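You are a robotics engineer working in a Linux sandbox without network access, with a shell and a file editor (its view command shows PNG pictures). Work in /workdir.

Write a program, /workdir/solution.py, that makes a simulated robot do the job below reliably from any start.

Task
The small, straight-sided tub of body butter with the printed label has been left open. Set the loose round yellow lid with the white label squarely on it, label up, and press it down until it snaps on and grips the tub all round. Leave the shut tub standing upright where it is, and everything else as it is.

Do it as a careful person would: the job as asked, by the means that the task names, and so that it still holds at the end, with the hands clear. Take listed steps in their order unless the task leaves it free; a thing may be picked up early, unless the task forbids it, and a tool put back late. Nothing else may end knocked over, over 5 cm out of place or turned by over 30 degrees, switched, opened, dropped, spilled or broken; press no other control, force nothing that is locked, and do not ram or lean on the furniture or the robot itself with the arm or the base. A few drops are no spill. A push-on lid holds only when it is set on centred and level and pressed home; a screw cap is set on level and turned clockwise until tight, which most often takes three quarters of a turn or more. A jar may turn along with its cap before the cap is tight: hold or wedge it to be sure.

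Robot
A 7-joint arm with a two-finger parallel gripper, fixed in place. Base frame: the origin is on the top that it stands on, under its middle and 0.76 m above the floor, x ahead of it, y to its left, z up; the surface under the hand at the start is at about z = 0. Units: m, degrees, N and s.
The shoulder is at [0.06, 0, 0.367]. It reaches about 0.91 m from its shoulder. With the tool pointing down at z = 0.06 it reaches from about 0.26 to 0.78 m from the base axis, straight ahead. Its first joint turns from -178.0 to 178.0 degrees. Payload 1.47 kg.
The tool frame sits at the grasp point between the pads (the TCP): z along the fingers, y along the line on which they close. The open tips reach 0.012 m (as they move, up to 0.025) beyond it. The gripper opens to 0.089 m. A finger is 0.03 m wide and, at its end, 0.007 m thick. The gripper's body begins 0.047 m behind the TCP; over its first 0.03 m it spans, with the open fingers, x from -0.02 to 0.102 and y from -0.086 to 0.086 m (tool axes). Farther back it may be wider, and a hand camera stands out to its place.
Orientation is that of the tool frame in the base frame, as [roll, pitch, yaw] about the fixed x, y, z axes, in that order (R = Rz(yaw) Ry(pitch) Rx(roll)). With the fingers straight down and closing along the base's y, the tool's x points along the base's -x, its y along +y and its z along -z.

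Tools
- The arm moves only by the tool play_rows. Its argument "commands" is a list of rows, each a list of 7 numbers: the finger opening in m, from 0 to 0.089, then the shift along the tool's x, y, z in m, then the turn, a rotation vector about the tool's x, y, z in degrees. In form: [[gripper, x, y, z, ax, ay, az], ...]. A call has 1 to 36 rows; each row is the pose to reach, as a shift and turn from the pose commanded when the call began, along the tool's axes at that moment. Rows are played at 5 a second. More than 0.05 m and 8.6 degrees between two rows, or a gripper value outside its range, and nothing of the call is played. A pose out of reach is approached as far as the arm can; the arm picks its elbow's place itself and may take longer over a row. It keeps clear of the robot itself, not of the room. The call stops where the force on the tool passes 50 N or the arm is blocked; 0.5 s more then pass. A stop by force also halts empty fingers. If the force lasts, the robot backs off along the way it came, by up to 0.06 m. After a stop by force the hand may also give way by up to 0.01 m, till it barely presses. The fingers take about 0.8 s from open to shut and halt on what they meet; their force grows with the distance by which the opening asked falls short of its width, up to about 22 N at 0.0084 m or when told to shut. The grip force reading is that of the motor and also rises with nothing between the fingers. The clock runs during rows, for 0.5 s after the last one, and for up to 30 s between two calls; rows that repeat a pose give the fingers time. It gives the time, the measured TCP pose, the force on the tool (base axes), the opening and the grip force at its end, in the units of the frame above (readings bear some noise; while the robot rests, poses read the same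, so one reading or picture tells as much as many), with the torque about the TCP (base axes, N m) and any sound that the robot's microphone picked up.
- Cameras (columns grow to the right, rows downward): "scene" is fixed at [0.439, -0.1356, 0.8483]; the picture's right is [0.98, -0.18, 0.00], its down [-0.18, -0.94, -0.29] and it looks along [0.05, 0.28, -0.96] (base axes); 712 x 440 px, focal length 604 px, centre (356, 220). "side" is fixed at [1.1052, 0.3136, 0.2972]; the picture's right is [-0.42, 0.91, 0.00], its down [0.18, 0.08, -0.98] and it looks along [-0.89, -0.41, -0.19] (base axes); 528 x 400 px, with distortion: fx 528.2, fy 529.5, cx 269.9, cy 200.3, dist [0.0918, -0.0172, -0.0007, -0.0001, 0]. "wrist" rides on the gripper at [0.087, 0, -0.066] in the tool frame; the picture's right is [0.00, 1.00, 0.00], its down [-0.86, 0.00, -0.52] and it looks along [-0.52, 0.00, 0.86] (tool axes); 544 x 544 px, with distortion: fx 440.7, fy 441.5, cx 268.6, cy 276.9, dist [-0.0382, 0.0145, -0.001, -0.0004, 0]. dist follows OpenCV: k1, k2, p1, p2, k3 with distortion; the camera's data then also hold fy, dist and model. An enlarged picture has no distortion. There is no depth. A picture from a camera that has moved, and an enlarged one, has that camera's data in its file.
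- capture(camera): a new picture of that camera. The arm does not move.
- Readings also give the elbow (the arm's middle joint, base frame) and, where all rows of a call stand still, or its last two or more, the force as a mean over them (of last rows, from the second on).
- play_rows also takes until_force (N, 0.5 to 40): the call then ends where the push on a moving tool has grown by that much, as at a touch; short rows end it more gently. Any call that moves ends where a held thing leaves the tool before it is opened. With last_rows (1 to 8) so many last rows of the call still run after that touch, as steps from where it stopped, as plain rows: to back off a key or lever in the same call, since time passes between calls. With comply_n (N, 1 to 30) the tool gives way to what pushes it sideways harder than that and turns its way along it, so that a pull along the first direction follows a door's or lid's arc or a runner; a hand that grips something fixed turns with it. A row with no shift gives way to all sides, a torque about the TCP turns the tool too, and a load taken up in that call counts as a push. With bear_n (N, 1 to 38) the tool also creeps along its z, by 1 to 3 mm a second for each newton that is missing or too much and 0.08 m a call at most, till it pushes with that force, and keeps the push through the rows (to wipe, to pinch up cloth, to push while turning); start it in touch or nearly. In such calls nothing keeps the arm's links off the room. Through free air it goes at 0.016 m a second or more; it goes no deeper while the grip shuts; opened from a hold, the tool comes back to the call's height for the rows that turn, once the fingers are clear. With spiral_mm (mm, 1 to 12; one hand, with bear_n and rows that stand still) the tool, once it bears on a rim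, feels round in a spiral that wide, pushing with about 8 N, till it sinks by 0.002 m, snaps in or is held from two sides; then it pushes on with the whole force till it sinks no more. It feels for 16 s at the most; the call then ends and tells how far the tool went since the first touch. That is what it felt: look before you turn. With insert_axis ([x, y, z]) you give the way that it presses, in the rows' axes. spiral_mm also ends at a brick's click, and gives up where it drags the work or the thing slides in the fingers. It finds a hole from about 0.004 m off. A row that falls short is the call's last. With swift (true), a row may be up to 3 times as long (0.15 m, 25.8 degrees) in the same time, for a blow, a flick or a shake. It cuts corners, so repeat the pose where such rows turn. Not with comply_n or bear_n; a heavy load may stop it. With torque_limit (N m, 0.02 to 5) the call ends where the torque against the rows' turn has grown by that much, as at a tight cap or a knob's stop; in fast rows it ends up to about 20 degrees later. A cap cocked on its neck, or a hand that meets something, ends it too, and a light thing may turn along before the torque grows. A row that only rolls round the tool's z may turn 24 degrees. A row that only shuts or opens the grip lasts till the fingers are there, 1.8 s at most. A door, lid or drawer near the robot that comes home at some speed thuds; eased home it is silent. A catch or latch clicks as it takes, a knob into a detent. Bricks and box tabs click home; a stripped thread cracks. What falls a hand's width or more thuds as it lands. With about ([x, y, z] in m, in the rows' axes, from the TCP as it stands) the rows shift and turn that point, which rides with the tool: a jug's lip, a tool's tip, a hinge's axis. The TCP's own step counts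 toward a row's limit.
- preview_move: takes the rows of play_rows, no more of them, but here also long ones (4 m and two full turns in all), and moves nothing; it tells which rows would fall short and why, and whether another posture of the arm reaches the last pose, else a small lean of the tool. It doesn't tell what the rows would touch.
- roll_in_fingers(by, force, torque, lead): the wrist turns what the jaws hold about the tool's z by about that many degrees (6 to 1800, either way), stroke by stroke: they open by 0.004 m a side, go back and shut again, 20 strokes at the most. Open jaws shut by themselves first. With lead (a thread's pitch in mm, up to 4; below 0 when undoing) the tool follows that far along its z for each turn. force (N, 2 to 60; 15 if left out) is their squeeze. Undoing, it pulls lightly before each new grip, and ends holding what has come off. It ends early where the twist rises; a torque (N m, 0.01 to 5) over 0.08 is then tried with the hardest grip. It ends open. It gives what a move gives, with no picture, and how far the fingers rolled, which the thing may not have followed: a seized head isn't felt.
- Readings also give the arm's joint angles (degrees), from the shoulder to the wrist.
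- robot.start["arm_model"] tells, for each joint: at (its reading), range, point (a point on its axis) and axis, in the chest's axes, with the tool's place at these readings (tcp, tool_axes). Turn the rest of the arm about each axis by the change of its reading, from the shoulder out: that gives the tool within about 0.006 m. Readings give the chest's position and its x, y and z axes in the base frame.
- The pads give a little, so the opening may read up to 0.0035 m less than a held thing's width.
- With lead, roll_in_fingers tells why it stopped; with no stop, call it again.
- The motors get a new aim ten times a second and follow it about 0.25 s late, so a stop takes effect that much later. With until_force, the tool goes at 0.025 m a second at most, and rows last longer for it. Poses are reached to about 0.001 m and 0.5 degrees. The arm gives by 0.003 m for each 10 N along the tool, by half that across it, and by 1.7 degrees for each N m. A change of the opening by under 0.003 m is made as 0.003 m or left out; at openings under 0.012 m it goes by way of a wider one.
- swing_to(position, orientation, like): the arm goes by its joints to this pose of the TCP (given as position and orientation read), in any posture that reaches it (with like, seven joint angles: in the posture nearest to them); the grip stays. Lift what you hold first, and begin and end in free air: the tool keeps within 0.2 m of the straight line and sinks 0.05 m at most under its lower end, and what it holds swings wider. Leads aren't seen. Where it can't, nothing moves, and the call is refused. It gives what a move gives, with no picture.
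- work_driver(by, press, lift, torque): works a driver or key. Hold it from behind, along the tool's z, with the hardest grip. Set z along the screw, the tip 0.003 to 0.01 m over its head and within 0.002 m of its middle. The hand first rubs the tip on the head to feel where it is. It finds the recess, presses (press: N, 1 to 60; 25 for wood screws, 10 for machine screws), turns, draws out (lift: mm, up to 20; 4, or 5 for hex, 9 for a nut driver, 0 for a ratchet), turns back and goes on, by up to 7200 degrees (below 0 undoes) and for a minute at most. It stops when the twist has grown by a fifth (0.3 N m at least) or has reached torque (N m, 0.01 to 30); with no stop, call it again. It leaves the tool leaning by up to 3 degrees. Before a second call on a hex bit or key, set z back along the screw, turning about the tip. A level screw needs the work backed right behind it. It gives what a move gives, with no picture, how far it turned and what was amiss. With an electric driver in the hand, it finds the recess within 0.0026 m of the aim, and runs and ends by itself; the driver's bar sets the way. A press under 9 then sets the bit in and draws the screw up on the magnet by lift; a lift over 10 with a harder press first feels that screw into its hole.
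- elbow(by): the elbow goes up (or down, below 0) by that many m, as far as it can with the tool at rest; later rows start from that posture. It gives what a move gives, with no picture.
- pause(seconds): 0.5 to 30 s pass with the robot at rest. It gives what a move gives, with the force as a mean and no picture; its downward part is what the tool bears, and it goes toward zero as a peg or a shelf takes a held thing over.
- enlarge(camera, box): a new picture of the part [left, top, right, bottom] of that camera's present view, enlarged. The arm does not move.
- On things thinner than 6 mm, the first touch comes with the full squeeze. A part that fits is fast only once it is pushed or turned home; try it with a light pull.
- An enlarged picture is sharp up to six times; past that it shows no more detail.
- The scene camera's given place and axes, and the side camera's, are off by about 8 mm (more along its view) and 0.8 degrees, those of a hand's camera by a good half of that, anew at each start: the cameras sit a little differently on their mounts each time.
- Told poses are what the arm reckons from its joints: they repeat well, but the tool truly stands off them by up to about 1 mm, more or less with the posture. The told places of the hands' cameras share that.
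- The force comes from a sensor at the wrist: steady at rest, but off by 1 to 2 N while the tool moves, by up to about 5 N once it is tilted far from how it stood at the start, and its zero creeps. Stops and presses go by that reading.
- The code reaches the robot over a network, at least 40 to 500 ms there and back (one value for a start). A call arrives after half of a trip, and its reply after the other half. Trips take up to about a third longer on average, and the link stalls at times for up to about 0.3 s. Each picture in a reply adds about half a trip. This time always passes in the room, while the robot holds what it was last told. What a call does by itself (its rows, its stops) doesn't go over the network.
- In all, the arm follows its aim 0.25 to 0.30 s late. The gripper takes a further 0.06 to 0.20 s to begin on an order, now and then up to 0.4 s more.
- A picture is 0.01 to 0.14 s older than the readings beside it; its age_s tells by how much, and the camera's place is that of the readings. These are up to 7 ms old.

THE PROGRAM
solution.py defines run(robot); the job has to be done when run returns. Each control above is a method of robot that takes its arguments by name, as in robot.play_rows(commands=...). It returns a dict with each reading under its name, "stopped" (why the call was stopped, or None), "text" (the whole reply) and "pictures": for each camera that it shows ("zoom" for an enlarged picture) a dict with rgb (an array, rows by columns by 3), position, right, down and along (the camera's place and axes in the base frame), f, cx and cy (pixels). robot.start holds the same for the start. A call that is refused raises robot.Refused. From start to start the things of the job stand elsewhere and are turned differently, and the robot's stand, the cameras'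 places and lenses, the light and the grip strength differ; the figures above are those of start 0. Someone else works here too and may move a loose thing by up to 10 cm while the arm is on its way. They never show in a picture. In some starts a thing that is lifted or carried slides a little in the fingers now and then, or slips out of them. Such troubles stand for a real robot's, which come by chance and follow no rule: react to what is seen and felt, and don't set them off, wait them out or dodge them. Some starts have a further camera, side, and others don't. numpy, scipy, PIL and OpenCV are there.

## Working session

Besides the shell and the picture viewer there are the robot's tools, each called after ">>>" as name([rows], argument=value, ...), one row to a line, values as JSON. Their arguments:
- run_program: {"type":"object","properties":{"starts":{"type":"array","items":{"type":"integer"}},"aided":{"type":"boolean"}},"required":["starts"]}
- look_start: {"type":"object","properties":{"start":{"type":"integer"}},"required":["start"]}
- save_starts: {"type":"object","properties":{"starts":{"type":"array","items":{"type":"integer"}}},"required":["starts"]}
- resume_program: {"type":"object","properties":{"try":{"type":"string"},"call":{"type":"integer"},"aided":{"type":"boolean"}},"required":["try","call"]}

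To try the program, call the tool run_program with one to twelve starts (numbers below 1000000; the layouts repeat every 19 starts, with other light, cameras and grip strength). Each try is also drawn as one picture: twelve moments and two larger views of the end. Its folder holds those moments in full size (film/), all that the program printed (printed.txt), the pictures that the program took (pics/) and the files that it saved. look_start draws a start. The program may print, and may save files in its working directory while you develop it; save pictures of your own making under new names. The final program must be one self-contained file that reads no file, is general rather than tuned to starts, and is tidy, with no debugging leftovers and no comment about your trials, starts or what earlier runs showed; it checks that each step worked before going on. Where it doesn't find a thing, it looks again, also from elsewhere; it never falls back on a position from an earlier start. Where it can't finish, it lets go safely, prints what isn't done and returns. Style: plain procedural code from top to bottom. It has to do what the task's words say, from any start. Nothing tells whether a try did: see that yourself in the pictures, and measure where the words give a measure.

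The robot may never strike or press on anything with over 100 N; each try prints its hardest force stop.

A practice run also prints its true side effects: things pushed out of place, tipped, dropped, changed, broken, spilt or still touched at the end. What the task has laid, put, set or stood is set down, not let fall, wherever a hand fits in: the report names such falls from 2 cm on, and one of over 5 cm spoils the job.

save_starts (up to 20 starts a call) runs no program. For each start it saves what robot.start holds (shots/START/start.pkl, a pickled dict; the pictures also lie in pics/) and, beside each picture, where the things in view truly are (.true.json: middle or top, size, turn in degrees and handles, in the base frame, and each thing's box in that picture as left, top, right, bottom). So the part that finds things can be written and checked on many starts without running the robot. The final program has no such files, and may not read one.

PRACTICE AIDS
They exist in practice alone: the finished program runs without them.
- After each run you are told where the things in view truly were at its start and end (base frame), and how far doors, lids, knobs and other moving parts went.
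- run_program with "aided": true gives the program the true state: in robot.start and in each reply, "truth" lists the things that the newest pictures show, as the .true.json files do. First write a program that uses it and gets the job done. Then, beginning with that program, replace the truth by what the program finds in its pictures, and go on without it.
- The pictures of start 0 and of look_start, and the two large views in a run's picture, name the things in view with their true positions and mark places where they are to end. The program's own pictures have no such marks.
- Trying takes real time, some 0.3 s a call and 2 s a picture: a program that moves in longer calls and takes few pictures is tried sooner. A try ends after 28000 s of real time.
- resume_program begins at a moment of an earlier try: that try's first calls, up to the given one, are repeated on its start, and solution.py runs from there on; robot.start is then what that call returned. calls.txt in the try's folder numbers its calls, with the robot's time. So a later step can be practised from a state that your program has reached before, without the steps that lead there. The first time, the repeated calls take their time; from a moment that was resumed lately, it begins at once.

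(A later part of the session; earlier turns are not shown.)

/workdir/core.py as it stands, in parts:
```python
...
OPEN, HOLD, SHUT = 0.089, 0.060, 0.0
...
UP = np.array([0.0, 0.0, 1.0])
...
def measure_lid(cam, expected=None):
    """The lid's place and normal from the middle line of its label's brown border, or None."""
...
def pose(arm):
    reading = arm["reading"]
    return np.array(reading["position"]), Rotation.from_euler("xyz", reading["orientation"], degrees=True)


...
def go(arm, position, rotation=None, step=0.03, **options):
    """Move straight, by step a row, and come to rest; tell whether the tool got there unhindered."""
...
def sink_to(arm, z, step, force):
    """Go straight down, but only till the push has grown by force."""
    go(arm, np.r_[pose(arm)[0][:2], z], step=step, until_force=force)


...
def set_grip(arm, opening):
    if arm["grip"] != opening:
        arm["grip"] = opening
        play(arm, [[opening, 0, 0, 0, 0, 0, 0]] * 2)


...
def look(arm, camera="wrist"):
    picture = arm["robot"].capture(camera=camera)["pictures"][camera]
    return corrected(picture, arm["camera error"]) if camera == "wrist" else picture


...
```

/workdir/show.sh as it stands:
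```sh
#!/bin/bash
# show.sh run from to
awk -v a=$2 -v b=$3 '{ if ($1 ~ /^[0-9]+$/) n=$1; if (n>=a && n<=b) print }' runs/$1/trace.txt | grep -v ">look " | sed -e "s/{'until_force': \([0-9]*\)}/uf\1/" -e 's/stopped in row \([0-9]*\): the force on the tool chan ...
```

>>> run_program(starts=[3001,3102,3203,3304,3405,3506,3607,3708,3809,3910,4011,4112])

```text
start 3001: the program ran to its end; ended at 114 s after 62 calls; force stops 0; side effects: none; picture: runs/028_start3001/film.png
truly, at the start (base frame, m): body butter middle [0.309, 0.104, 0.025], turned 1.0 degrees; glue bottle cap middle [0.243, 0.538, 0.164], turned 20.0 degrees; glue bottle middle [0.243, 0.538, 0.125], turned 20.0 degrees; white earphone case lid middle [0.325, 0.4, 0.021], turned to -0.0 degrees (shut 0.0, open 115.0); yellow highlighter cap middle [0.307, 0.301, 0.007], turned 172.0 degrees; pink highlighter cap middle [0.277, 0.296, 0.007], turned 177.0 degrees; green highlighter cap middle [0.247, 0.29, 0.007], turned -178.0 degrees; highlighter middle [0.3, 0.256, 0.008], turned 172.0 degrees; white earphone case middle [0.325, 0.4, 0.007], turned 25.0 degrees; highlighter middle [0.274, 0.25, 0.008], turned 177.0 degrees; cream pot lid middle [0.243, 0.538, 0.075], turned 0.0 degrees; highlighter middle [0.248, 0.244, 0.008], turned -178.0 degrees; lilac pill case lid middle [0.322, 0.548, 0.062], turned to -0.0 degrees (shut 0.0, open 115.0); yellow duck figure middle [0.317, 0.488, 0.028], turned 30.0 degrees; lilac pill case middle [0.322, 0.548, 0.049], turned 6.0 degrees; pink keepsake box lid middle [0.327, 0.548, 0.038], turned to -0.0 degrees (shut 0.0, open 115.0)
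truly, at the end (base frame, m): body butter middle [0.307, 0.103, 0.025], turned 2.0 degrees; lid middle [0.307, 0.103, 0.048], turned 14.0 degrees; highlighter middle [0.3, 0.256, 0.008], turned 172.0 degrees; highlighter middle [0.274, 0.25, 0.008], turned 177.0 degrees; highlighter middle [0.248, 0.244, 0.008], turned -178.0 degrees; yellow highlighter cap middle [0.307, 0.301, 0.007], turned 172.0 degrees; pink highlighter cap middle [0.277, 0.296, 0.007], turned 177.0 degrees; green highlighter cap middle [0.247, 0.29, 0.007], turned -178.0 degrees; sponge middle [0.13, 0.17, 0.013]; white earphone case lid middle [0.325, 0.4, 0.021], turned to -0.0 degrees (shut 0.0, open 115.0); white earphone case middle [0.325, 0.4, 0.007], turned 25.0 degrees; small white dish middle [0.1, 0.33, 0.015], turned 0.0 degrees; yellow duck figure middle [0.317, 0.488, 0.028], turned 30.0 degrees; glue bottle cap middle [0.243, 0.538, 0.164], turned 20.0 degrees; glue bottle middle [0.243, 0.538, 0.125], turned 20.0 degrees; lilac pill case lid middle [0.322, 0.548, 0.062], turned to -0.0 degrees (shut 0.0, open 115.0)
truly, parts that move: white earphone case lid turns from 0 (shut) to 115 (open) degrees: -0 at the start, -0 to -0 on the way, -0 at the end; lilac pill case lid turns from 0 (shut) to 115 (open) degrees: -0 at the start, -0 to -0 on the way, -0 at the end; pink keepsake box lid turns from 0 (shut) to 115 (open) degrees: -0 at the start, -0 to -0 on the way, -0 at the end
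At a light pull the lid bears 1.6 N.
Done: the lid is snapped onto the tub.

start 3102: the program ran to its end; ended at 108 s after 62 calls; force stops 0; side effects: none; picture: runs/028_start3102/film.png
truly, at the start (base frame, m): body butter middle [0.569, 0.156, 0.025], turned -166.0 degrees; lid middle [0.5, 0.02, 0.005], turned 0.0 degrees; highlighter middle [0.25, 0.256, 0.008], turned 172.0 degrees; highlighter middle [0.224, 0.25, 0.008], turned 177.0 degrees; highlighter middle [0.198, 0.244, 0.008], turned -178.0 degrees; yellow highlighter cap middle [0.257, 0.301, 0.007], turned 172.0 degrees
truly, at the end (base frame, m): body butter middle [0.569, 0.156, 0.025], turned -166.0 degrees; lid middle [0.569, 0.156, 0.048], turned 14.0 degrees; highlighter middle [0.25, 0.256, 0.008], turned 172.0 degrees; yellow highlighter cap middle [0.257, 0.301, 0.007], turned 172.0 degrees; highlighter middle [0.224, 0.25, 0.008], turned 177.0 degrees; pink highlighter cap middle [0.227, 0.296, 0.007], turned 177.0 degrees; white earphone case lid middle [0.275, 0.4, 0.021], turned to -0.0 degrees (shut 0.0, open 115.0); highlighter middle [0.198, 0.244, 0.008], turned -178.0 degrees; white earphone case middle [0.275, 0.4, 0.007], turned 25.0 degrees; green highlighter cap middle [0.197, 0.29, 0.007], turned -178.0 degrees
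truly, parts that move: white earphone case lid turns from 0 (shut) to 115 (open) degrees: -0 at the start, -0 to -0 on the way, -0 at the end
At a light pull the lid bears 1.9 N.
Done: the lid is snapped onto the tub.

start 3203: the program ran to its end; ended at 115 s after 62 calls; force stops 0; side effects: none; picture: runs/028_start3203/film.png
truly, at the start (base frame, m): body butter middle [0.384, 0.111, 0.025], turned -37.0 degrees; lid middle [0.5, 0.02, 0.005], turned 0.0 degrees; crusted cream lip oil cap middle [0.715, 0.309, 0.008], turned 171.0 degrees; crusted white lip tint cap middle [0.734, 0.311, 0.006], turned 172.0 degrees; long red black-cap lip gloss cap middle [0.758, 0.315, 0.008], turned 173.0 degrees; crusted cream lip oil middle [0.719, 0.333, 0.008], turned 171.0 degrees; short pink black-cap lip gloss cap middle [0.772, 0.298, 0.008], turned 173.0 degrees; highlighter middle [0.25, 0.256, 0.008], turned 172.0 degrees; pink-cap lip gloss cap middle [0.79, 0.284, 0.007], turned 176.0 degrees; crusted white lip tint middle [0.738, 0.337, 0.006], turned 172.0 degrees; yellow highlighter cap middle [0.257, 0.301, 0.007], turned 172.0 degrees; highlighter middle [0.224, 0.25, 0.008], turned 177.0 degrees; frosted-cap lip tint cap middle [0.808, 0.303, 0.009], turned 176.0 degrees; short pink black-cap lip gloss middle [0.775, 0.322, 0.008], turned 173.0 degrees; long red black-cap lip gloss middle [0.761, 0.34, 0.008], turned 173.0 degrees; pink-cap lip gloss middle [0.792, 0.312, 0.007], turned 176.0 degrees
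truly, at the end (base frame, m): body butter middle [0.383, 0.11, 0.025], turned -37.0 degrees; lid middle [0.383, 0.11, 0.048], turned 15.0 degrees; highlighter middle [0.25, 0.256, 0.008], turned 172.0 degrees; highlighter middle [0.224, 0.25, 0.008], turned 177.0 degrees; highlighter middle [0.198, 0.244, 0.008], turned -178.0 degrees; yellow highlighter cap middle [0.257, 0.301, 0.007], turned 172.0 degrees; white earphone case lid middle [0.275, 0.4, 0.021], turned to -0.0 degrees (shut 0.0, open 115.0); sponge middle [0.08, 0.17, 0.013]; white earphone case middle [0.275, 0.4, 0.007], turned 25.0 degrees; crusted cream lip oil cap middle [0.715, 0.309, 0.008], turned 171.0 degrees; yellow duck figure middle [0.267, 0.488, 0.028], turned 30.0 degrees; crusted white lip tint cap middle [0.734, 0.311, 0.006], turned 172.0 degrees; crusted cream lip oil middle [0.719, 0.333, 0.008], turned 171.0 degrees; long red black-cap lip gloss cap middle [0.758, 0.315, 0.008], turned 173.0 degrees
truly, parts that move: white earphone case lid turns from 0 (shut) to 115 (open) degrees: -0 at the start, -0 to -0 on the way, -0 at the end
At a light pull the lid bears 1.8 N.
Done: the lid is snapped onto the tub.

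start 3304: the program ran to its end; ended at 101 s after 62 calls; force stops 0; side effects: none; picture: runs/028_start3304/film.png
truly, at the start (base frame, m): body butter middle [0.309, 0.096, 0.025], turned -98.0 degrees; lid middle [0.55, 0.02, 0.005], turned 0.0 degrees; highlighter middle [0.3, 0.256, 0.008], turned 172.0 degrees; highlighter middle [0.274, 0.25, 0.008], turned 177.0 degrees; yellow highlighter cap middle [0.307, 0.301, 0.007], turned 172.0 degrees; highlighter middle [0.248, 0.244, 0.008], turned -178.0 degrees; pink highlighter cap middle [0.277, 0.296, 0.007], turned 177.0 degrees; green highlighter cap middle [0.247, 0.29, 0.007], turned -178.0 degrees; white earphone case lid middle [0.325, 0.4, 0.021], turned to -0.0 degrees (shut 0.0, open 115.0); white earphone case middle [0.325, 0.4, 0.007], turned 25.0 degrees; crusted cream lip oil cap middle [0.765, 0.309, 0.008], turned 171.0 degrees; crusted white lip tint cap middle [0.784, 0.311, 0.006], turned 172.0 degrees; sponge middle [0.13, 0.17, 0.013]; crusted cream lip oil middle [0.769, 0.333, 0.008], turned 171.0 degrees; yellow duck figure middle [0.317, 0.488, 0.028], turned 30.0 degrees; long red black-cap lip gloss cap middle [0.808, 0.315, 0.008], turned 173.0 degrees
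truly, at the end (base frame, m): body butter middle [0.307, 0.095, 0.025], turned -98.0 degrees; lid middle [0.307, 0.095, 0.049], turned 19.0 degrees; highlighter middle [0.3, 0.256, 0.008], turned 172.0 degrees; highlighter middle [0.274, 0.25, 0.008], turned 177.0 degrees; highlighter middle [0.248, 0.244, 0.008], turned -178.0 degrees; yellow highlighter cap middle [0.307, 0.301, 0.007], turned 172.0 degrees; pink highlighter cap middle [0.277, 0.296, 0.007], turned 177.0 degrees; green highlighter cap middle [0.247, 0.29, 0.007], turned -178.0 degrees; sponge middle [0.13, 0.17, 0.013]; white earphone case lid middle [0.325, 0.4, 0.021], turned to -0.0 degrees (shut 0.0, open 115.0); white earphone case middle [0.325, 0.4, 0.007], turned 25.0 degrees; small white dish middle [0.13, 0.297, 0.015], turned 0.0 degrees; yellow duck figure middle [0.317, 0.488, 0.028], turned 30.0 degrees; glue bottle cap middle [0.243, 0.538, 0.164], turned 20.0 degrees; glue bottle middle [0.243, 0.538, 0.125], turned 20.0 degrees; lilac pill case lid middle [0.322, 0.548, 0.062], turned to -0.0 degrees (shut 0.0, open 115.0)
truly, parts that move: white earphone case lid turns from 0 (shut) to 115 (open) degrees: -0 at the start, -0 to -0 on the way, -0 at the end; lilac pill case lid turns from 0 (shut) to 115 (open) degrees: -0 at the start, -0 to -0 on the way, -0 at the end
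At a light pull the lid bears 1.7 N.
Done: the lid is snapped onto the tub.

start 3405: the program ran to its end; ended at 101 s after 62 calls; force stops 0; side effects: none; picture: runs/028_start3405/film.png
truly, at the start (base frame, m): body butter middle [0.428, 0.126, 0.025], turned 68.0 degrees; highlighter middle [0.3, 0.256, 0.008], turned 172.0 degrees; highlighter middle [0.274, 0.25, 0.008], turned 177.0 degrees; yellow highlighter cap middle [0.307, 0.301, 0.007], turned 172.0 degrees; pink highlighter cap middle [0.277, 0.296, 0.007], turned 177.0 degrees; highlighter middle [0.248, 0.244, 0.008], turned -178.0 degrees; green highlighter cap middle [0.247, 0.29, 0.007], turned -178.0 degrees; white earphone case lid middle [0.325, 0.4, 0.021], turned to -0.0 degrees (shut 0.0, open 115.0); lid middle [0.55, 0.02, 0.005], turned 0.0 degrees; white earphone case middle [0.325, 0.4, 0.007], turned 25.0 degrees; sponge middle [0.13, 0.17, 0.013]
truly, at the end (base frame, m): body butter middle [0.428, 0.126, 0.025], turned 68.0 degrees; lid middle [0.428, 0.126, 0.049], turned 16.0 degrees; highlighter middle [0.3, 0.256, 0.008], turned 172.0 degrees; highlighter middle [0.274, 0.25, 0.008], turned 177.0 degrees; highlighter middle [0.248, 0.244, 0.008], turned -178.0 degrees; yellow highlighter cap middle [0.307, 0.301, 0.007], turned 172.0 degrees; pink highlighter cap middle [0.277, 0.296, 0.007], turned 177.0 degrees; green highlighter cap middle [0.247, 0.29, 0.007], turned -178.0 degrees; white earphone case lid middle [0.325, 0.4, 0.021], turned to -0.0 degrees (shut 0.0, open 115.0); white earphone case middle [0.325, 0.4, 0.007], turned 25.0 degrees; sponge middle [0.13, 0.17, 0.013]; yellow duck figure middle [0.317, 0.488, 0.028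], turned 30.0 degrees
truly, parts that move: white earphone case lid turns from 0 (shut) to 115 (open) degrees: -0 at the start, -0 to -0 on the way, -0 at the end
At a light pull the lid bears 1.8 N.
Done: the lid is snapped onto the tub.

start 3506: the program ran to its end; ended at 102 s after 62 calls; force stops 0; side effects: none; picture: runs/028_start3506/film.png
truly, at the start (base frame, m): body butter middle [0.451, 0.083, 0.025], turned 113.0 degrees; lid middle [0.55, 0.02, 0.005], turned 0.0 degrees
truly, at the end (base frame, m): body butter middle [0.449, 0.082, 0.025], turned 113.0 degrees; lid middle [0.449, 0.082, 0.048], turned 9.0 degrees; highlighter middle [0.3, 0.256, 0.008], turned 172.0 degrees; highlighter middle [0.274, 0.25, 0.008], turned 177.0 degrees; highlighter middle [0.248, 0.244, 0.008], turned -178.0 degrees; yellow highlighter cap middle [0.307, 0.301, 0.007], turned 172.0 degrees; pink highlighter cap middle [0.277, 0.296, 0.007], turned 177.0 degrees; green highlighter cap middle [0.247, 0.29, 0.007], turned -178.0 degrees; sponge middle [0.13, 0.17, 0.013]; white earphone case lid middle [0.325, 0.4, 0.021], turned to -0.0 degrees (shut 0.0, open 115.0); white earphone case middle [0.325, 0.4, 0.007], turned 25.0 degrees; crusted cream lip oil cap middle [0.765, 0.309, 0.008], turned 171.0 degrees; crusted white lip tint cap middle [0.784, 0.311, 0.006], turned 172.0 degrees; crusted cream lip oil middle [0.769, 0.333, 0.008], turned 171.0 degrees; long red black-cap lip gloss cap middle [0.808, 0.315, 0.008], turned 173.0 degrees
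truly, parts that move: white earphone case lid turns from 0 (shut) to 115 (open) degrees: -0 at the start, -0 to -0 on the way, -0 at the end
At a light pull the lid bears 1.4 N.
Done: the lid is snapped onto the tub.

start 3607: the program ran to its end; ended at 125 s after 73 calls; force stops 0; side effects: none; picture: runs/028_start3607/film.png
truly, at the start (base frame, m): body butter middle [0.674, 0.148, 0.025], turned -58.0 degrees; lid middle [0.6, -0.03, 0.005], turned 0.0 degrees; sponge middle [0.18, 0.12, 0.013]
truly, at the end (base frame, m): body butter middle [0.674, 0.149, 0.025], turned -58.0 degrees; lid middle [0.674, 0.149, 0.048], turned 44.0 degrees; crusted cream lip oil cap middle [0.815, 0.259, 0.008], turned 171.0 degrees; crusted white lip tint cap middle [0.834, 0.261, 0.006], turned 172.0 degrees; crusted cream lip oil middle [0.819, 0.283, 0.008], turned 171.0 degrees; long red black-cap lip gloss cap middle [0.858, 0.265, 0.008], turned 173.0 degrees; short pink black-cap lip gloss cap middle [0.872, 0.248, 0.008], turned 173.0 degrees; crusted white lip tint middle [0.838, 0.287, 0.006], turned 172.0 degrees; pink-cap lip gloss cap middle [0.89, 0.234, 0.007], turned 176.0 degrees; long red black-cap lip gloss middle [0.861, 0.29, 0.008], turned 173.0 degrees; short pink black-cap lip gloss middle [0.875, 0.272, 0.008], turned 173.0 degrees; frosted-cap lip tint cap middle [0.908, 0.253, 0.009], turned 176.0 degrees; pink-cap lip gloss middle [0.892, 0.262, 0.007], turned 176.0 degrees; frosted-cap lip tint middle [0.91, 0.277, 0.009], turned 176.0 degrees; highlighter middle [0.35, 0.206, 0.008], turned 172.0 degrees; yellow highlighter cap middle [0.357, 0.251, 0.007], turned 172.0 degrees
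At a light pull the lid bears 1.9 N.
Done: the lid is snapped onto the tub.

start 3708: the program ran to its end; ended at 124 s after 62 calls; force stops 0; side effects: none; picture: runs/028_start3708/film.png
truly, at the start (base frame, m): body butter middle [0.469, 0.278, 0.025], turned 43.0 degrees; highlighter middle [0.3, 0.256, 0.008], turned 172.0 degrees; yellow highlighter cap middle [0.307, 0.301, 0.007], turned 172.0 degrees; lid middle [0.55, 0.02, 0.005], turned 0.0 degrees; highlighter middle [0.274, 0.25, 0.008], turned 177.0 degrees; pink highlighter cap middle [0.277, 0.296, 0.007], turned 177.0 degrees; white earphone case lid middle [0.325, 0.4, 0.021], turned to -0.0 degrees (shut 0.0, open 115.0); highlighter middle [0.248, 0.244, 0.008], turned -178.0 degrees; white earphone case middle [0.325, 0.4, 0.007], turned 25.0 degrees; green highlighter cap middle [0.247, 0.29, 0.007], turned -178.0 degrees; crusted cream lip oil cap middle [0.765, 0.309, 0.008], turned 171.0 degrees; crusted white lip tint cap middle [0.784, 0.311, 0.006], turned 172.0 degrees; crusted cream lip oil middle [0.769, 0.333, 0.008], turned 171.0 degrees; yellow duck figure middle [0.317, 0.488, 0.028], turned 30.0 degrees; panda figure middle [0.413, 0.539, 0.039], turned 0.0 degrees; glue bottle cap middle [0.243, 0.538, 0.164], turned 20.0 degrees
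truly, at the end (base frame, m): body butter middle [0.469, 0.277, 0.025], turned 43.0 degrees; lid middle [0.469, 0.277, 0.048], turned 31.0 degrees; yellow highlighter cap middle [0.307, 0.301, 0.007], turned 172.0 degrees; highlighter middle [0.3, 0.256, 0.008], turned 172.0 degrees; white earphone case lid middle [0.325, 0.4, 0.021], turned to -0.0 degrees (shut 0.0, open 115.0); white earphone case middle [0.325, 0.4, 0.007], turned 25.0 degrees; pink highlighter cap middle [0.277, 0.296, 0.007], turned 177.0 degrees; highlighter middle [0.274, 0.25, 0.008], turned 177.0 degrees; green highlighter cap middle [0.247, 0.29, 0.007], turned -178.0 degrees; highlighter middle [0.248, 0.244, 0.008], turned -178.0 degrees; yellow duck figure middle [0.317, 0.488, 0.028], turned 30.0 degrees; panda figure middle [0.413, 0.539, 0.039], turned 0.0 degrees; lilac pill case lid middle [0.322, 0.548, 0.062], turned to -0.0 degrees (shut 0.0, open 115.0); lilac pill case middle [0.322, 0.548, 0.049], turned 6.0 degrees; pink keepsake box lid middle [0.327, 0.548, 0.038], turned to -0.0 degrees (shut 0.0, open 115.0); crusted cream lip oil cap middle [0.765, 0.309, 0.008], turned 171.0 degrees
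truly, parts that move: white earphone case lid turns from 0 (shut) to 115 (open) degrees: -0 at the start, -0 to -0 on the way, -0 at the end; lilac pill case lid turns from 0 (shut) to 115 (open) degrees: -0 at the start, -0 to -0 on the way, -0 at the end; pink keepsake box lid turns from 0 (shut) to 115 (open) degrees: -0 at the start, -0 to -0 on the way, -0 at the end
At a light pull the lid bears 1.6 N.
Done: the lid is snapped onto the tub.

start 3809: the program ran to its end; ended at 183 s after 98 calls; force stops 0; side effects: none; picture: runs/028_start3809/film.png
truly, at the start (base frame, m): body butter middle [0.31, 0.071, 0.025], turned 98.0 degrees; sponge middle [0.424, -0.17, 0.013]; face cloth middle [0.603, -0.326, 0.003], its own corners [[0.777, -0.321, 0.007], [0.613, -0.16, 0.003], [0.445, -0.326, 0.004], [0.61, -0.487, 0.003]], 100% lying open; highlighter middle [0.288, -0.139, 0.008], turned -43.0 degrees; highlighter middle [0.266, -0.125, 0.008], turned -48.0 degrees; green highlighter cap middle [0.257, -0.172, 0.007], turned -43.0 degrees; highlighter middle [0.243, -0.11, 0.008], turned -53.0 degrees; pink highlighter cap middle [0.231, -0.155, 0.007], turned -48.0 degrees; small white dish middle [0.271, -0.323, 0.015], turned 135.0 degrees; yellow highlighter cap middle [0.207, -0.137, 0.007], turned -53.0 degrees; cotton bud box lid middle [0.41, -0.453, 0.018], turned 143.0 degrees; cotton bud box middle [0.41, -0.453, 0.009], turned 143.0 degrees; cotton bud middle [0.408, -0.454, 0.007], turned 143.0 degrees; cotton bud middle [0.405, -0.461, 0.007], turned 143.0 degrees; cotton bud middle [0.4, -0.465, 0.007], turned 143.0 degrees
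truly, at the end (base frame, m): body butter middle [0.308, 0.07, 0.025], turned 98.0 degrees; lid middle [0.308, 0.07, 0.048], turned 8.0 degrees; highlighter middle [0.243, -0.11, 0.008], turned -53.0 degrees; highlighter middle [0.266, -0.125, 0.008], turned -48.0 degrees; highlighter middle [0.288, -0.139, 0.008], turned -43.0 degrees; sponge middle [0.424, -0.17, 0.013]; yellow highlighter cap middle [0.207, -0.137, 0.007], turned -53.0 degrees; pink highlighter cap middle [0.231, -0.155, 0.007], turned -48.0 degrees; green highlighter cap middle [0.257, -0.172, 0.007], turned -43.0 degrees; white earphone case lid middle [0.124, -0.194, 0.021], turned to -0.0 degrees (shut 0.0, open 115.0); white earphone case middle [0.124, -0.194, 0.007], turned 160.0 degrees
truly, parts that move: white earphone case lid turns from 0 (shut) to 115 (open) degrees: -0 at the start, -0 to -0 on the way, -0 at the end
At a light pull the lid bears 1.8 N.
Done: the lid is snapped onto the tub.

start 3910: the program ran to its end; ended at 127 s after 62 calls; force stops 0; side effects: none; picture: runs/028_start3910/film.png
truly, at the start (base frame, m): body butter middle [0.396, 0.042, 0.025], turned -122.0 degrees; lid middle [0.233, 0.163, 0.005], turned 135.0 degrees; sponge middle [0.424, -0.24, 0.013]; highlighter middle [0.288, -0.21, 0.008], turned -43.0 degrees; highlighter middle [0.266, -0.195, 0.008], turned -48.0 degrees; highlighter middle [0.243, -0.181, 0.008], turned -53.0 degrees
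truly, at the end (base frame, m): body butter middle [0.394, 0.043, 0.025], turned -123.0 degrees; lid middle [0.394, 0.043, 0.048], turned 55.0 degrees; highlighter middle [0.243, -0.181, 0.008], turned -53.0 degrees; highlighter middle [0.266, -0.195, 0.008], turned -48.0 degrees; highlighter middle [0.288, -0.21, 0.008], turned -43.0 degrees; sponge middle [0.424, -0.24, 0.013]; yellow highlighter cap middle [0.207, -0.208, 0.007], turned -53.0 degrees; pink highlighter cap middle [0.231, -0.226, 0.007], turned -48.0 degrees; green highlighter cap middle [0.257, -0.243, 0.007], turned -43.0 degrees; white earphone case lid middle [0.124, -0.265, 0.021], turned to -0.0 degrees (shut 0.0, open 115.0); white earphone case middle [0.124, -0.265, 0.007], turned 160.0 degrees
truly, parts that move: white earphone case lid turns from 0 (shut) to 115 (open) degrees: -0 at the start, -0 to -0 on the way, -0 at the end
At a light pull the lid bears 2.0 N.
Done: the lid is snapped onto the tub.

start 4011: the program ran to its end; ended at 100 s after 62 calls; force stops 0; side effects: none; picture: runs/028_start4011/film.png
truly, at the start (base frame, m): body butter middle [0.612, 0.077, 0.025], turned 112.0 degrees; lid middle [0.55, -0.03, 0.005], turned 0.0 degrees
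truly, at the end (base frame, m): body butter middle [0.612, 0.077, 0.025], turned 112.0 degrees; lid middle [0.612, 0.077, 0.048], turned 11.0 degrees; crusted cream lip oil cap middle [0.765, 0.259, 0.008], turned 171.0 degrees; crusted white lip tint cap middle [0.784, 0.261, 0.006], turned 172.0 degrees; crusted cream lip oil middle [0.769, 0.283, 0.008], turned 171.0 degrees; crusted white lip tint middle [0.788, 0.287, 0.006], turned 172.0 degrees; highlighter middle [0.3, 0.206, 0.008], turned 172.0 degrees; yellow highlighter cap middle [0.307, 0.251, 0.007], turned 172.0 degrees; highlighter middle [0.274, 0.2, 0.008], turned 177.0 degrees; pink highlighter cap middle [0.277, 0.246, 0.007], turned 177.0 degrees; highlighter middle [0.248, 0.194, 0.008], turned -178.0 degrees; white earphone case lid middle [0.325, 0.35, 0.021], turned to -0.0 degrees (shut 0.0, open 115.0); white earphone case middle [0.325, 0.35, 0.007], turned 25.0 degrees; green highlighter cap middle [0.247, 0.24, 0.007], turned -178.0 degrees
truly, parts that move: white earphone case lid turns from 0 (shut) to 115 (open) degrees: -0 at the start, -0 to -0 on the way, -0 at the end
At a light pull the lid bears 1.8 N.
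Done: the lid is snapped onto the tub.

start 4112: the program ran to its end; ended at 122 s after 62 calls; force stops 0; side effects: none; picture: runs/028_start4112/film.png
truly, at the start (base frame, m): body butter middle [0.457, 0.115, 0.025], turned 44.0 degrees; highlighter middle [0.25, 0.256, 0.008], turned 172.0 degrees; highlighter middle [0.224, 0.25, 0.008], turned 177.0 degrees; yellow highlighter cap middle [0.257, 0.301, 0.007], turned 172.0 degrees; pink highlighter cap middle [0.227, 0.296, 0.007], turned 177.0 degrees; highlighter middle [0.198, 0.244, 0.008], turned -178.0 degrees; green highlighter cap middle [0.197, 0.29, 0.007], turned -178.0 degrees; white earphone case lid middle [0.275, 0.4, 0.021], turned to -0.0 degrees (shut 0.0, open 115.0); white earphone case middle [0.275, 0.4, 0.007], turned 25.0 degrees; sponge middle [0.08, 0.17, 0.013]; small white dish middle [0.08, 0.381, 0.015], turned 0.0 degrees; yellow duck figure middle [0.267, 0.488, 0.028], turned 30.0 degrees; blue-collared pen pot middle [0.118, 0.538, 0.048], turned 0.0 degrees; panda figure middle [0.363, 0.539, 0.039], turned 0.0 degrees; lid middle [-0.04, 0.52, 0.128], turned 15.0 degrees; lid middle [0.5, 0.02, 0.005], turned 0.0 degrees
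truly, at the end (base frame, m): body butter middle [0.457, 0.114, 0.025], turned 44.0 degrees; lid middle [0.457, 0.114, 0.048], turned 43.0 degrees; highlighter middle [0.25, 0.256, 0.008], turned 172.0 degrees; highlighter middle [0.224, 0.25, 0.008], turned 177.0 degrees; yellow highlighter cap middle [0.257, 0.301, 0.007], turned 172.0 degrees; highlighter middle [0.198, 0.244, 0.008], turned -178.0 degrees; pink highlighter cap middle [0.227, 0.296, 0.007], turned 177.0 degrees; green highlighter cap middle [0.197, 0.29, 0.007], turned -178.0 degrees; crusted cream lip oil cap middle [0.715, 0.309, 0.008], turned 171.0 degrees; crusted white lip tint cap middle [0.734, 0.311, 0.006], turned 172.0 degrees; white earphone case lid middle [0.275, 0.4, 0.021], turned to -0.0 degrees (shut 0.0, open 115.0); white earphone case middle [0.275, 0.4, 0.007], turned 25.0 degrees; crusted cream lip oil middle [0.719, 0.333, 0.008], turned 171.0 degrees; long red black-cap lip gloss cap middle [0.758, 0.315, 0.008], turned 173.0 degrees; short pink black-cap lip gloss cap middle [0.772, 0.298, 0.008], turned 173.0 degrees; pink-cap lip gloss cap middle [0.79, 0.284, 0.007], turned 176.0 degrees
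truly, parts that move: white earphone case lid turns from 0 (shut) to 115 (open) degrees: -0 at the start, -0 to -0 on the way, -0 at the end
At a light pull the lid bears 1.7 N.
Done: the lid is snapped onto the tub.
```

```bash
cd /workdir && ls runs/028_start3304/pics | tail -30; cat runs/028_start3304/pics/$(ls runs/028_start3304/pics | grep json | tail -1); tail -28 runs/028_start3304/calls.txt
```

```text
015_wrist.json
015_wrist.png
019_wrist.json
019_wrist.png
021_wrist.json
021_wrist.png
022_wrist.json
022_wrist.png
024_wrist.json
024_wrist.png
028_wrist.json
028_wrist.png
033_wrist.json
033_wrist.png
038_wrist.json
038_wrist.png
045_wrist.json
045_wrist.png
049_wrist.json
049_wrist.png
054_wrist.json
054_wrist.png
059_wrist.json
059_wrist.png
061_wrist.json
061_wrist.png
066_wrist.json
066_wrist.png
077_wrist.json
077_wrist.png
{"position": [0.4401, 0.1454, 0.2366], "right": [0.3529, -0.9357, 0.0043], "down": [-0.8024, -0.3003, 0.5158], "along": [-0.4814, -0.1855, -0.8567], "f": 440.7, "cx": 268.6, "cy": 276.9, "fy": 441.5, "dist": [-0.0382, 0.0145, -0.001, -0.0004, 0], "model": "radial", "age_s": 0.082}35 62.0 s play_rows
36 62.0 s capture
37 63.5 s play_rows
38 65.1 s play_rows
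39 66.7 s play_rows
40 66.8 s capture
41 68.7 s play_rows
42 71.1 s play_rows
43 73.3 s play_rows
44 73.4 s capture
45 77.0 s play_rows
46 78.6 s play_rows
47 80.6 s play_rows
48 80.7 s capture
49 82.0 s play_rows
50 82.0 s capture
51 84.1 s play_rows
52 87.1 s play_rows
53 87.2 s capture
54 88.8 s pause
55 90.2 s play_rows
56 91.9 s play_rows
57 93.4 s pause
58 95.8 s play_rows
59 97.2 s play_rows
60 98.9 s play_rows
61 100.5 s play_rows
62 100.5 s capture
```

```bash
cd /workdir && cat > sink.py <<'E'
import sys,glob,json,numpy as np,core
from PIL import Image
def load(p):
    c=json.load(open(p[:-4]+'.json'))
    c={k:(np.array(v) if isinstance(v,list) else v) for k,v in c.items()}
    for k in('right','down','along'): c[k]=c[k]/np.linalg.norm(c[k])
    c['rgb']=np.array(Image.open(p).convert('RGB')); return c
for pre in sys.argv[1:]:
  for d in sorted(glob.glob('runs/%s*'%pre)):
    ps=sorted(glob.glob(d+'/pics/*wrist.png'))
    # pictures: ... set-on check, before press, at press, after press x3, final
    out=[]
    for p in ps[-7:]:
        c=load(p); l=core.measure_lid(c)
        out.append((l,c['position'][2]))
    a,b=out[1][0],out[-1][0]
    print(d[5:], 'sank %.2f mm'%((a[0][2]-b[0][2])*1000),'tilt change',np.round(np.degrees(b[1][:2]-a[1][:2]),2),'z:',' '.join('%.2f'%(l[0][2]*1000) if l else '--' for l,_ in out))
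E
python sink.py 026 027 028
```

```text
026_start200 sank 1.02 mm tilt change [-0.01  0.02] z: 50.57 50.16 -- 49.20 49.16 49.20 49.14
026_start201 sank 1.12 mm tilt change [0.05 0.  ] z: 43.80 43.45 -- 42.36 42.48 42.34 42.33
026_start202 sank 1.12 mm tilt change [-0.12  0.02] z: 38.49 38.38 -- 37.24 37.45 37.28 37.26
026_start203 sank 1.54 mm tilt change [ 0.02 -0.03] z: 43.43 43.43 -- 42.24 42.15 42.28 41.89
026_start204 sank 1.24 mm tilt change [-0.05 -0.02] z: 44.10 43.99 -- 42.63 42.58 42.95 42.75
026_start205 sank 1.20 mm tilt change [ 0.02 -0.01] z: 48.14 48.14 -- 46.73 46.67 46.74 46.94
026_start206 sank 1.17 mm tilt change [ 0.03 -0.01] z: 40.77 40.79 -- 39.30 39.58 39.61 39.62
026_start207 sank 1.22 mm tilt change [-0.09 -0.06] z: 48.08 47.29 -- 46.14 46.15 46.08 46.07
026_start208 sank 1.20 mm tilt change [0.04 0.01] z: 50.66 50.30 -- 48.98 49.05 49.08 49.09
026_start209 sank 1.22 mm tilt change [-0.06  0.06] z: 52.14 52.06 -- 50.60 50.77 50.80 50.84
027_start210 sank 1.05 mm tilt change [0.01 0.01] z: 51.05 50.71 -- 49.69 49.47 49.54 49.66
027_start211 sank 1.05 mm tilt change [ 0.01 -0.02] z: 51.30 51.01 -- 49.77 49.78 49.92 49.96
027_start212 sank 1.12 mm tilt change [-0.03 -0.03] z: 37.55 37.68 -- 36.52 36.48 36.47 36.56
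027_start213 sank 1.15 mm tilt change [0.04 0.07] z: 51.61 51.12 -- 49.96 50.04 50.08 49.97
027_start214 sank 1.25 mm tilt change [ 0.02 -0.02] z: 37.77 37.68 -- 36.39 36.48 36.64 36.43
027_start215 sank 1.31 mm tilt change [0.01 0.03] z: 41.69 41.65 -- 40.36 40.30 40.71 40.34
027_start216 sank 1.23 mm tilt change [ 0.   -0.01] z: 51.75 52.15 -- 50.29 50.65 50.53 50.92
027_start217 sank 1.43 mm tilt change [0.01 0.  ] z: 53.75 53.64 -- 52.18 52.19 52.23 52.21
027_start218 sank 1.13 mm tilt change [-0.04 -0.02] z: 46.49 46.35 -- 45.14 45.16 45.25 45.22
028_start3001 sank 1.38 mm tilt change [-0.07 -0.08] z: 53.47 53.15 -- 51.62 51.55 51.77 51.77
028_start3102 sank 1.29 mm tilt change [-0.08  0.06] z: 49.34 48.50 -- 47.39 47.45 47.33 47.20
028_start3203 sank 1.13 mm tilt change [ 0.01 -0.13] z: 40.60 39.76 -- 38.66 38.56 38.81 38.63
028_start3304 sank -0.07 mm tilt change [-0.06 -0.01] z: 38.27 37.57 -- 38.01 38.14 38.09 37.64
028_start3405 sank 0.10 mm tilt change [0.04 0.06] z: 47.56 47.34 -- 47.23 47.33 47.33 47.25
028_start3506 sank 1.15 mm tilt change [-0.02 -0.02] z: 48.61 48.39 -- 46.94 46.96 46.99 47.23
028_start3607 sank 1.06 mm tilt change [-0.01 -0.01] z: 45.93 45.36 -- 44.13 44.16 44.37 44.30
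028_start3708 sank 1.36 mm tilt change [0.07 0.06] z: 43.82 43.39 -- 42.22 42.20 42.15 42.03
028_start3809 sank 1.31 mm tilt change [-0.09 -0.04] z: 41.89 41.49 -- 40.38 40.63 40.68 40.17
028_start3910 sank 0.94 mm tilt change [-0.09 -0.  ] z: 45.76 45.48 -- 44.49 44.27 44.18 44.53
028_start4011 sank 1.37 mm tilt change [0.06 0.01] z: 44.66 44.45 -- 43.16 43.19 43.25 43.08
028_start4112 sank 1.10 mm tilt change [-0.13 -0.05] z: 37.68 37.29 -- 36.28 36.11 36.24 36.19
```

```bash
cd /workdir && cat core.py devtail.py > solution.py; cat exp4.py; echo ------; cat exp5.py
```

```text
# ---- experiment: low drops, aided
def shut_tub(arm):
    T={t['name']:np.array(t['centre']) for t in arm['robot'].start['truth']}
    lid,tub=np.array([0.55,-0.03,0]),np.array([0.613,0.069,0])
    key=int(abs(arm['robot'].start['pictures']['scene']['position'][0])*1e4)
    rng=np.random.default_rng(key)
    d=rng.uniform(0.014,0.066)
    way=(tub-lid)/np.linalg.norm(tub-lid)
    travel(arm,lid,0.06,0); go(arm,lid+0.019*UP,step=0.01); set_grip(arm,HOLD); rise_to(arm,0.08)
    travel(arm,tub-d*way,0.073,0)
    set_grip(arm,OPEN)
    r=arm['robot'].capture(camera='wrist')
    for t in r['truth']:
        if t['name']=='lid' and t['size'][0]>0.06: print('offset %.0f'%(d*1000),t['centre'],t['tilt'],'dist %.0f'%(1000*np.hypot(*(np.array(t['centre'])-tub)[:2])))
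------

# ---- experiment: views of a leaning lid, aided
def shut_tub(arm):
    arm["reading"] = arm["robot"].elbow(by=0.2)
    calibrate(arm)
    find_tub(arm)
    pick_lid(arm,find_lid(arm))
    key=int(abs(arm['robot'].start['pictures']['scene']['position'][0])*1e4)
    rng=np.random.default_rng(key)
    d=rng.uniform(0.024,0.056)
    way=arm['tub']-pose(arm)[0][:2]; way/=np.linalg.norm(way)
    travel(arm,arm['tub']-d*way,0.073,bearing(arm['tub']))
    set_grip(arm,OPEN)
    place=arm['tub']-rng.uniform(0,d)*way
    for turn in range(-165,166,30):
        travel(arm,place,LOOK_HEIGHT,bearing(place)+turn)
        look(arm)
    raise RuntimeError('experiment over')
```

>>> run_program(starts=[3304,3405], aided=true)

```text
start 3304: the program ran to its end; ended at 102 s after 62 calls; force stops 0; side effects: none; picture: runs/029_start3304/film.png
truly, at the start (base frame, m): body butter middle [0.309, 0.096, 0.025], turned -98.0 degrees; lid middle [0.55, 0.02, 0.005], turned 0.0 degrees; highlighter middle [0.3, 0.256, 0.008], turned 172.0 degrees; highlighter middle [0.274, 0.25, 0.008], turned 177.0 degrees; yellow highlighter cap middle [0.307, 0.301, 0.007], turned 172.0 degrees; highlighter middle [0.248, 0.244, 0.008], turned -178.0 degrees; pink highlighter cap middle [0.277, 0.296, 0.007], turned 177.0 degrees; green highlighter cap middle [0.247, 0.29, 0.007], turned -178.0 degrees; white earphone case lid middle [0.325, 0.4, 0.021], turned to -0.0 degrees (shut 0.0, open 115.0); white earphone case middle [0.325, 0.4, 0.007], turned 25.0 degrees; crusted cream lip oil cap middle [0.765, 0.309, 0.008], turned 171.0 degrees; crusted white lip tint cap middle [0.784, 0.311, 0.006], turned 172.0 degrees; sponge middle [0.13, 0.17, 0.013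]; crusted cream lip oil middle [0.769, 0.333, 0.008], turned 171.0 degrees; yellow duck figure middle [0.317, 0.488, 0.028], turned 30.0 degrees; long red black-cap lip gloss cap middle [0.808, 0.315, 0.008], turned 173.0 degrees
truly, at the end (base frame, m): body butter middle [0.307, 0.094, 0.025], turned -97.0 degrees; lid middle [0.307, 0.094, 0.048], turned 18.0 degrees; highlighter middle [0.3, 0.256, 0.008], turned 172.0 degrees; highlighter middle [0.274, 0.25, 0.008], turned 177.0 degrees; highlighter middle [0.248, 0.244, 0.008], turned -178.0 degrees; yellow highlighter cap middle [0.307, 0.301, 0.007], turned 172.0 degrees; pink highlighter cap middle [0.277, 0.296, 0.007], turned 177.0 degrees; green highlighter cap middle [0.247, 0.29, 0.007], turned -178.0 degrees; sponge middle [0.13, 0.17, 0.013]; white earphone case lid middle [0.325, 0.4, 0.021], turned to -0.0 degrees (shut 0.0, open 115.0); white earphone case middle [0.325, 0.4, 0.007], turned 25.0 degrees; small white dish middle [0.13, 0.297, 0.015], turned 0.0 degrees; yellow duck figure middle [0.317, 0.488, 0.028], turned 30.0 degrees; glue bottle cap middle [0.243, 0.538, 0.164], turned 20.0 degrees; glue bottle middle [0.243, 0.538, 0.125], turned 20.0 degrees; lilac pill case lid middle [0.322, 0.548, 0.062], turned to -0.0 degrees (shut 0.0, open 115.0)
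truly, parts that move: white earphone case lid turns from 0 (shut) to 115 (open) degrees: -0 at the start, -0 to -0 on the way, -0 at the end; lilac pill case lid turns from 0 (shut) to 115 (open) degrees: -0 at the start, -0 to -0 on the way, -0 at the end
At a light pull the lid bears 1.6 N.
Done: the lid is snapped onto the tub.

start 3405: the program ran to its end; ended at 101 s after 62 calls; force stops 0; side effects: none; picture: runs/029_start3405/film.png
truly, at the start (base frame, m): body butter middle [0.428, 0.126, 0.025], turned 68.0 degrees; highlighter middle [0.3, 0.256, 0.008], turned 172.0 degrees; highlighter middle [0.274, 0.25, 0.008], turned 177.0 degrees; yellow highlighter cap middle [0.307, 0.301, 0.007], turned 172.0 degrees; pink highlighter cap middle [0.277, 0.296, 0.007], turned 177.0 degrees; highlighter middle [0.248, 0.244, 0.008], turned -178.0 degrees; green highlighter cap middle [0.247, 0.29, 0.007], turned -178.0 degrees; white earphone case lid middle [0.325, 0.4, 0.021], turned to -0.0 degrees (shut 0.0, open 115.0); lid middle [0.55, 0.02, 0.005], turned 0.0 degrees; white earphone case middle [0.325, 0.4, 0.007], turned 25.0 degrees; sponge middle [0.13, 0.17, 0.013]
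truly, at the end (base frame, m): body butter middle [0.428, 0.126, 0.025], turned 68.0 degrees; lid middle [0.428, 0.126, 0.048], turned 16.0 degrees; highlighter middle [0.3, 0.256, 0.008], turned 172.0 degrees; highlighter middle [0.274, 0.25, 0.008], turned 177.0 degrees; highlighter middle [0.248, 0.244, 0.008], turned -178.0 degrees; yellow highlighter cap middle [0.307, 0.301, 0.007], turned 172.0 degrees; pink highlighter cap middle [0.277, 0.296, 0.007], turned 177.0 degrees; green highlighter cap middle [0.247, 0.29, 0.007], turned -178.0 degrees; white earphone case lid middle [0.325, 0.4, 0.021], turned to -0.0 degrees (shut 0.0, open 115.0); white earphone case middle [0.325, 0.4, 0.007], turned 25.0 degrees; sponge middle [0.13, 0.17, 0.013]; yellow duck figure middle [0.317, 0.488, 0.028], turned 30.0 degrees
truly, parts that move: white earphone case lid turns from 0 (shut) to 115 (open) degrees: -0 at the start, -0 to -0 on the way, -0 at the end
At a light pull the lid bears 1.9 N.
Done: the lid is snapped onto the tub.
```

```bash
cd /workdir && ./show.sh 029_start3304 40 62 260 | grep -v '= '; cat > exp7.py <<'E'

# ---- experiment: look at the state right after the press
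def _state(arm,tag):
    r=arm['reading']
    print(tag,r['time'],r['position'],r['force'],r.get('heard',''),(r['stopped'] or '')[:110],[(t['name'][0],t['centre']) for t in r.get('truth',[]) if t['name']=='body butter' or (t['name']=='lid' and t['size'][0]>0.06)])
def run(robot):
    arm={"robot":robot,"reading":robot.start,"grip":SHUT,"camera error":np.zeros(6),"lid":None,"tub":None,"bad yaws":[]}
    print(robot.start['text'])
    _state(arm,'start')
    here=pose(arm)[0]
    def up_and_see():
        go(arm,here+0.025*UP,step=0.008); _state(arm,'up')
        set_grip(arm,OPEN)
        l=measure_lid(look(arm)); print('   lid z %.2f'%(l[0][2]*1000),np.round(np.degrees(l[1][:2]),2))
        set_grip(arm,SHUT)
    up_and_see()
    for force in (20,30,38):
        go(arm,here+0.012*UP,step=0.004)
        sink_to(arm,here[2]-0.015,0.0008,force); _state(arm,'press %d'%force)
        arm['reading']=robot.pause(seconds=1.0); _state(arm,'hold')
        up_and_see()
E
cat core.py exp7.py > solution.py
```

```text
 41 press_lid>set_grip  69.7 [0.3591,0.1144,0.1704] [179.8,-0.3,20.7] [-0.3,0.4,-0.3] 0.0   b[0.307,0.094,0.025]/0 l[0.307,0.095,0.049]/0 
 42 press_lid>go  72.1 [0.3071,0.0938,0.0944] [-179.9,0.4,20.8] [0.2,0.2,0.1] 0.0   b[0.307,0.094,0.025]/0 l[0.307,0.095,0.049]/0 
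 43 press_lid>go uf3 74.3 [0.3067,0.0933,0.0834] [-179.9,0.4,20.8] [-0.1,0.5,-0.1] 0.0   b[0.307,0.094,0.025]/0 l[0.307,0.095,0.049]/0 
 45 press_lid>sink_to>go uf20 78.3 [0.3076,0.0939,0.077] [-179.9,0.3,20.8] [-0.3,0.4,1.9] 0.0 snap stopped in row 16: the force on the tool changed by as much as was ask b[0.307,0.095,0.025]/0 l[0.307,0.095,0.048]/0 
 46 press_lid>go  79.9 [0.3064,0.0936,0.0995] [-179.9,0.4,20.8] [0.0,0.4,0.1] 0.0   b[0.307,0.095,0.025]/0 l[0.307,0.095,0.048]/0 
 47 press_lid>set_grip  81.9 [0.3064,0.0936,0.0994] [-179.9,0.4,20.8] [-0.1,0.5,0.3] 0.0888   b[0.307,0.095,0.025]/0 l[0.307,0.095,0.048]/0 
 49 lid_holds>straddle_lid>t>go  83.3 [0.3063,0.095,0.0936] [179.8,-0.3,20.7] [0.6,0.6,0.0] 0.0888   b[0.307,0.095,0.025]/0 l[0.307,0.095,0.048]/0 
 51 lid_holds>straddle_lid>go uf4 85.2 [0.3077,0.0943,0.0771] [-179.7,0.0,21.2] [0.3,0.4,-0.1] 0.0888   b[0.307,0.095,0.025]/0 l[0.307,0.095,0.048]/0 
 52 lid_holds>straddle_lid>go uf4 88.2 [0.3071,0.0941,0.0631] [-179.9,0.5,20.6] [0.2,0.4,-0.1] 0.0888   b[0.307,0.095,0.025]/0 l[0.307,0.095,0.048]/0 
 54 lid_holds>upward_force {'seconds': 1.0} 89.9 [0.3071,0.0941,0.0631] [-179.9,0.5,20.6] [0.2,0.4,-0.1] 0.0888   b[0.307,0.095,0.025]/0 l[0.307,0.095,0.048]/0 
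 55 lid_holds>set_grip  91.3 [0.3069,0.0942,0.0633] [179.7,0.3,20.7] [-0.2,0.3,0.8] 0.072   b[0.307,0.094,0.025]/0 l[0.307,0.094,0.048]/0 
 56 lid_holds>go  92.9 [0.3069,0.0939,0.0663] [179.7,0.3,20.6] [0.2,0.3,-1.5] 0.072   b[0.307,0.094,0.028]/0 l[0.307,0.094,0.051]/0 
 57 lid_holds>upward_force {'seconds': 1.0} 94.5 [0.3069,0.0939,0.0663] [179.7,0.3,20.6] [0.0,0.3,-1.8] 0.072   b[0.307,0.094,0.028]/0 l[0.307,0.094,0.051]/0 
 58 lid_holds>sink_to>go uf4 96.8 [0.3068,0.0944,0.0633] [179.7,0.3,20.6] [0.5,0.5,-0.2] 0.072  STOP9 b[0.307,0.094,0.025]/0 l[0.307,0.094,0.048]/0 
 59 lid_holds>set_grip  98.2 [0.3068,0.0944,0.0632] [179.7,0.3,20.6] [0.1,0.4,-0.1] 0.0888   b[0.307,0.094,0.025]/0 l[0.307,0.094,0.048]/0 
 60 find_lid>t>rise_to>go  99.8 [0.3069,0.0945,0.1047] [179.7,0.3,20.6] [0.0,0.3,0.1] 0.0888   b[0.307,0.094,0.025]/0 l[0.307,0.094,0.048]/0 
 61 find_lid>t>go  101.5 [0.3592,0.1141,0.1707] [179.7,0.0,21.1] [0.4,0.0,-0.2] 0.0888   b[0.307,0.094,0.025]/0 l[0.307,0.094,0.048]/0 
```

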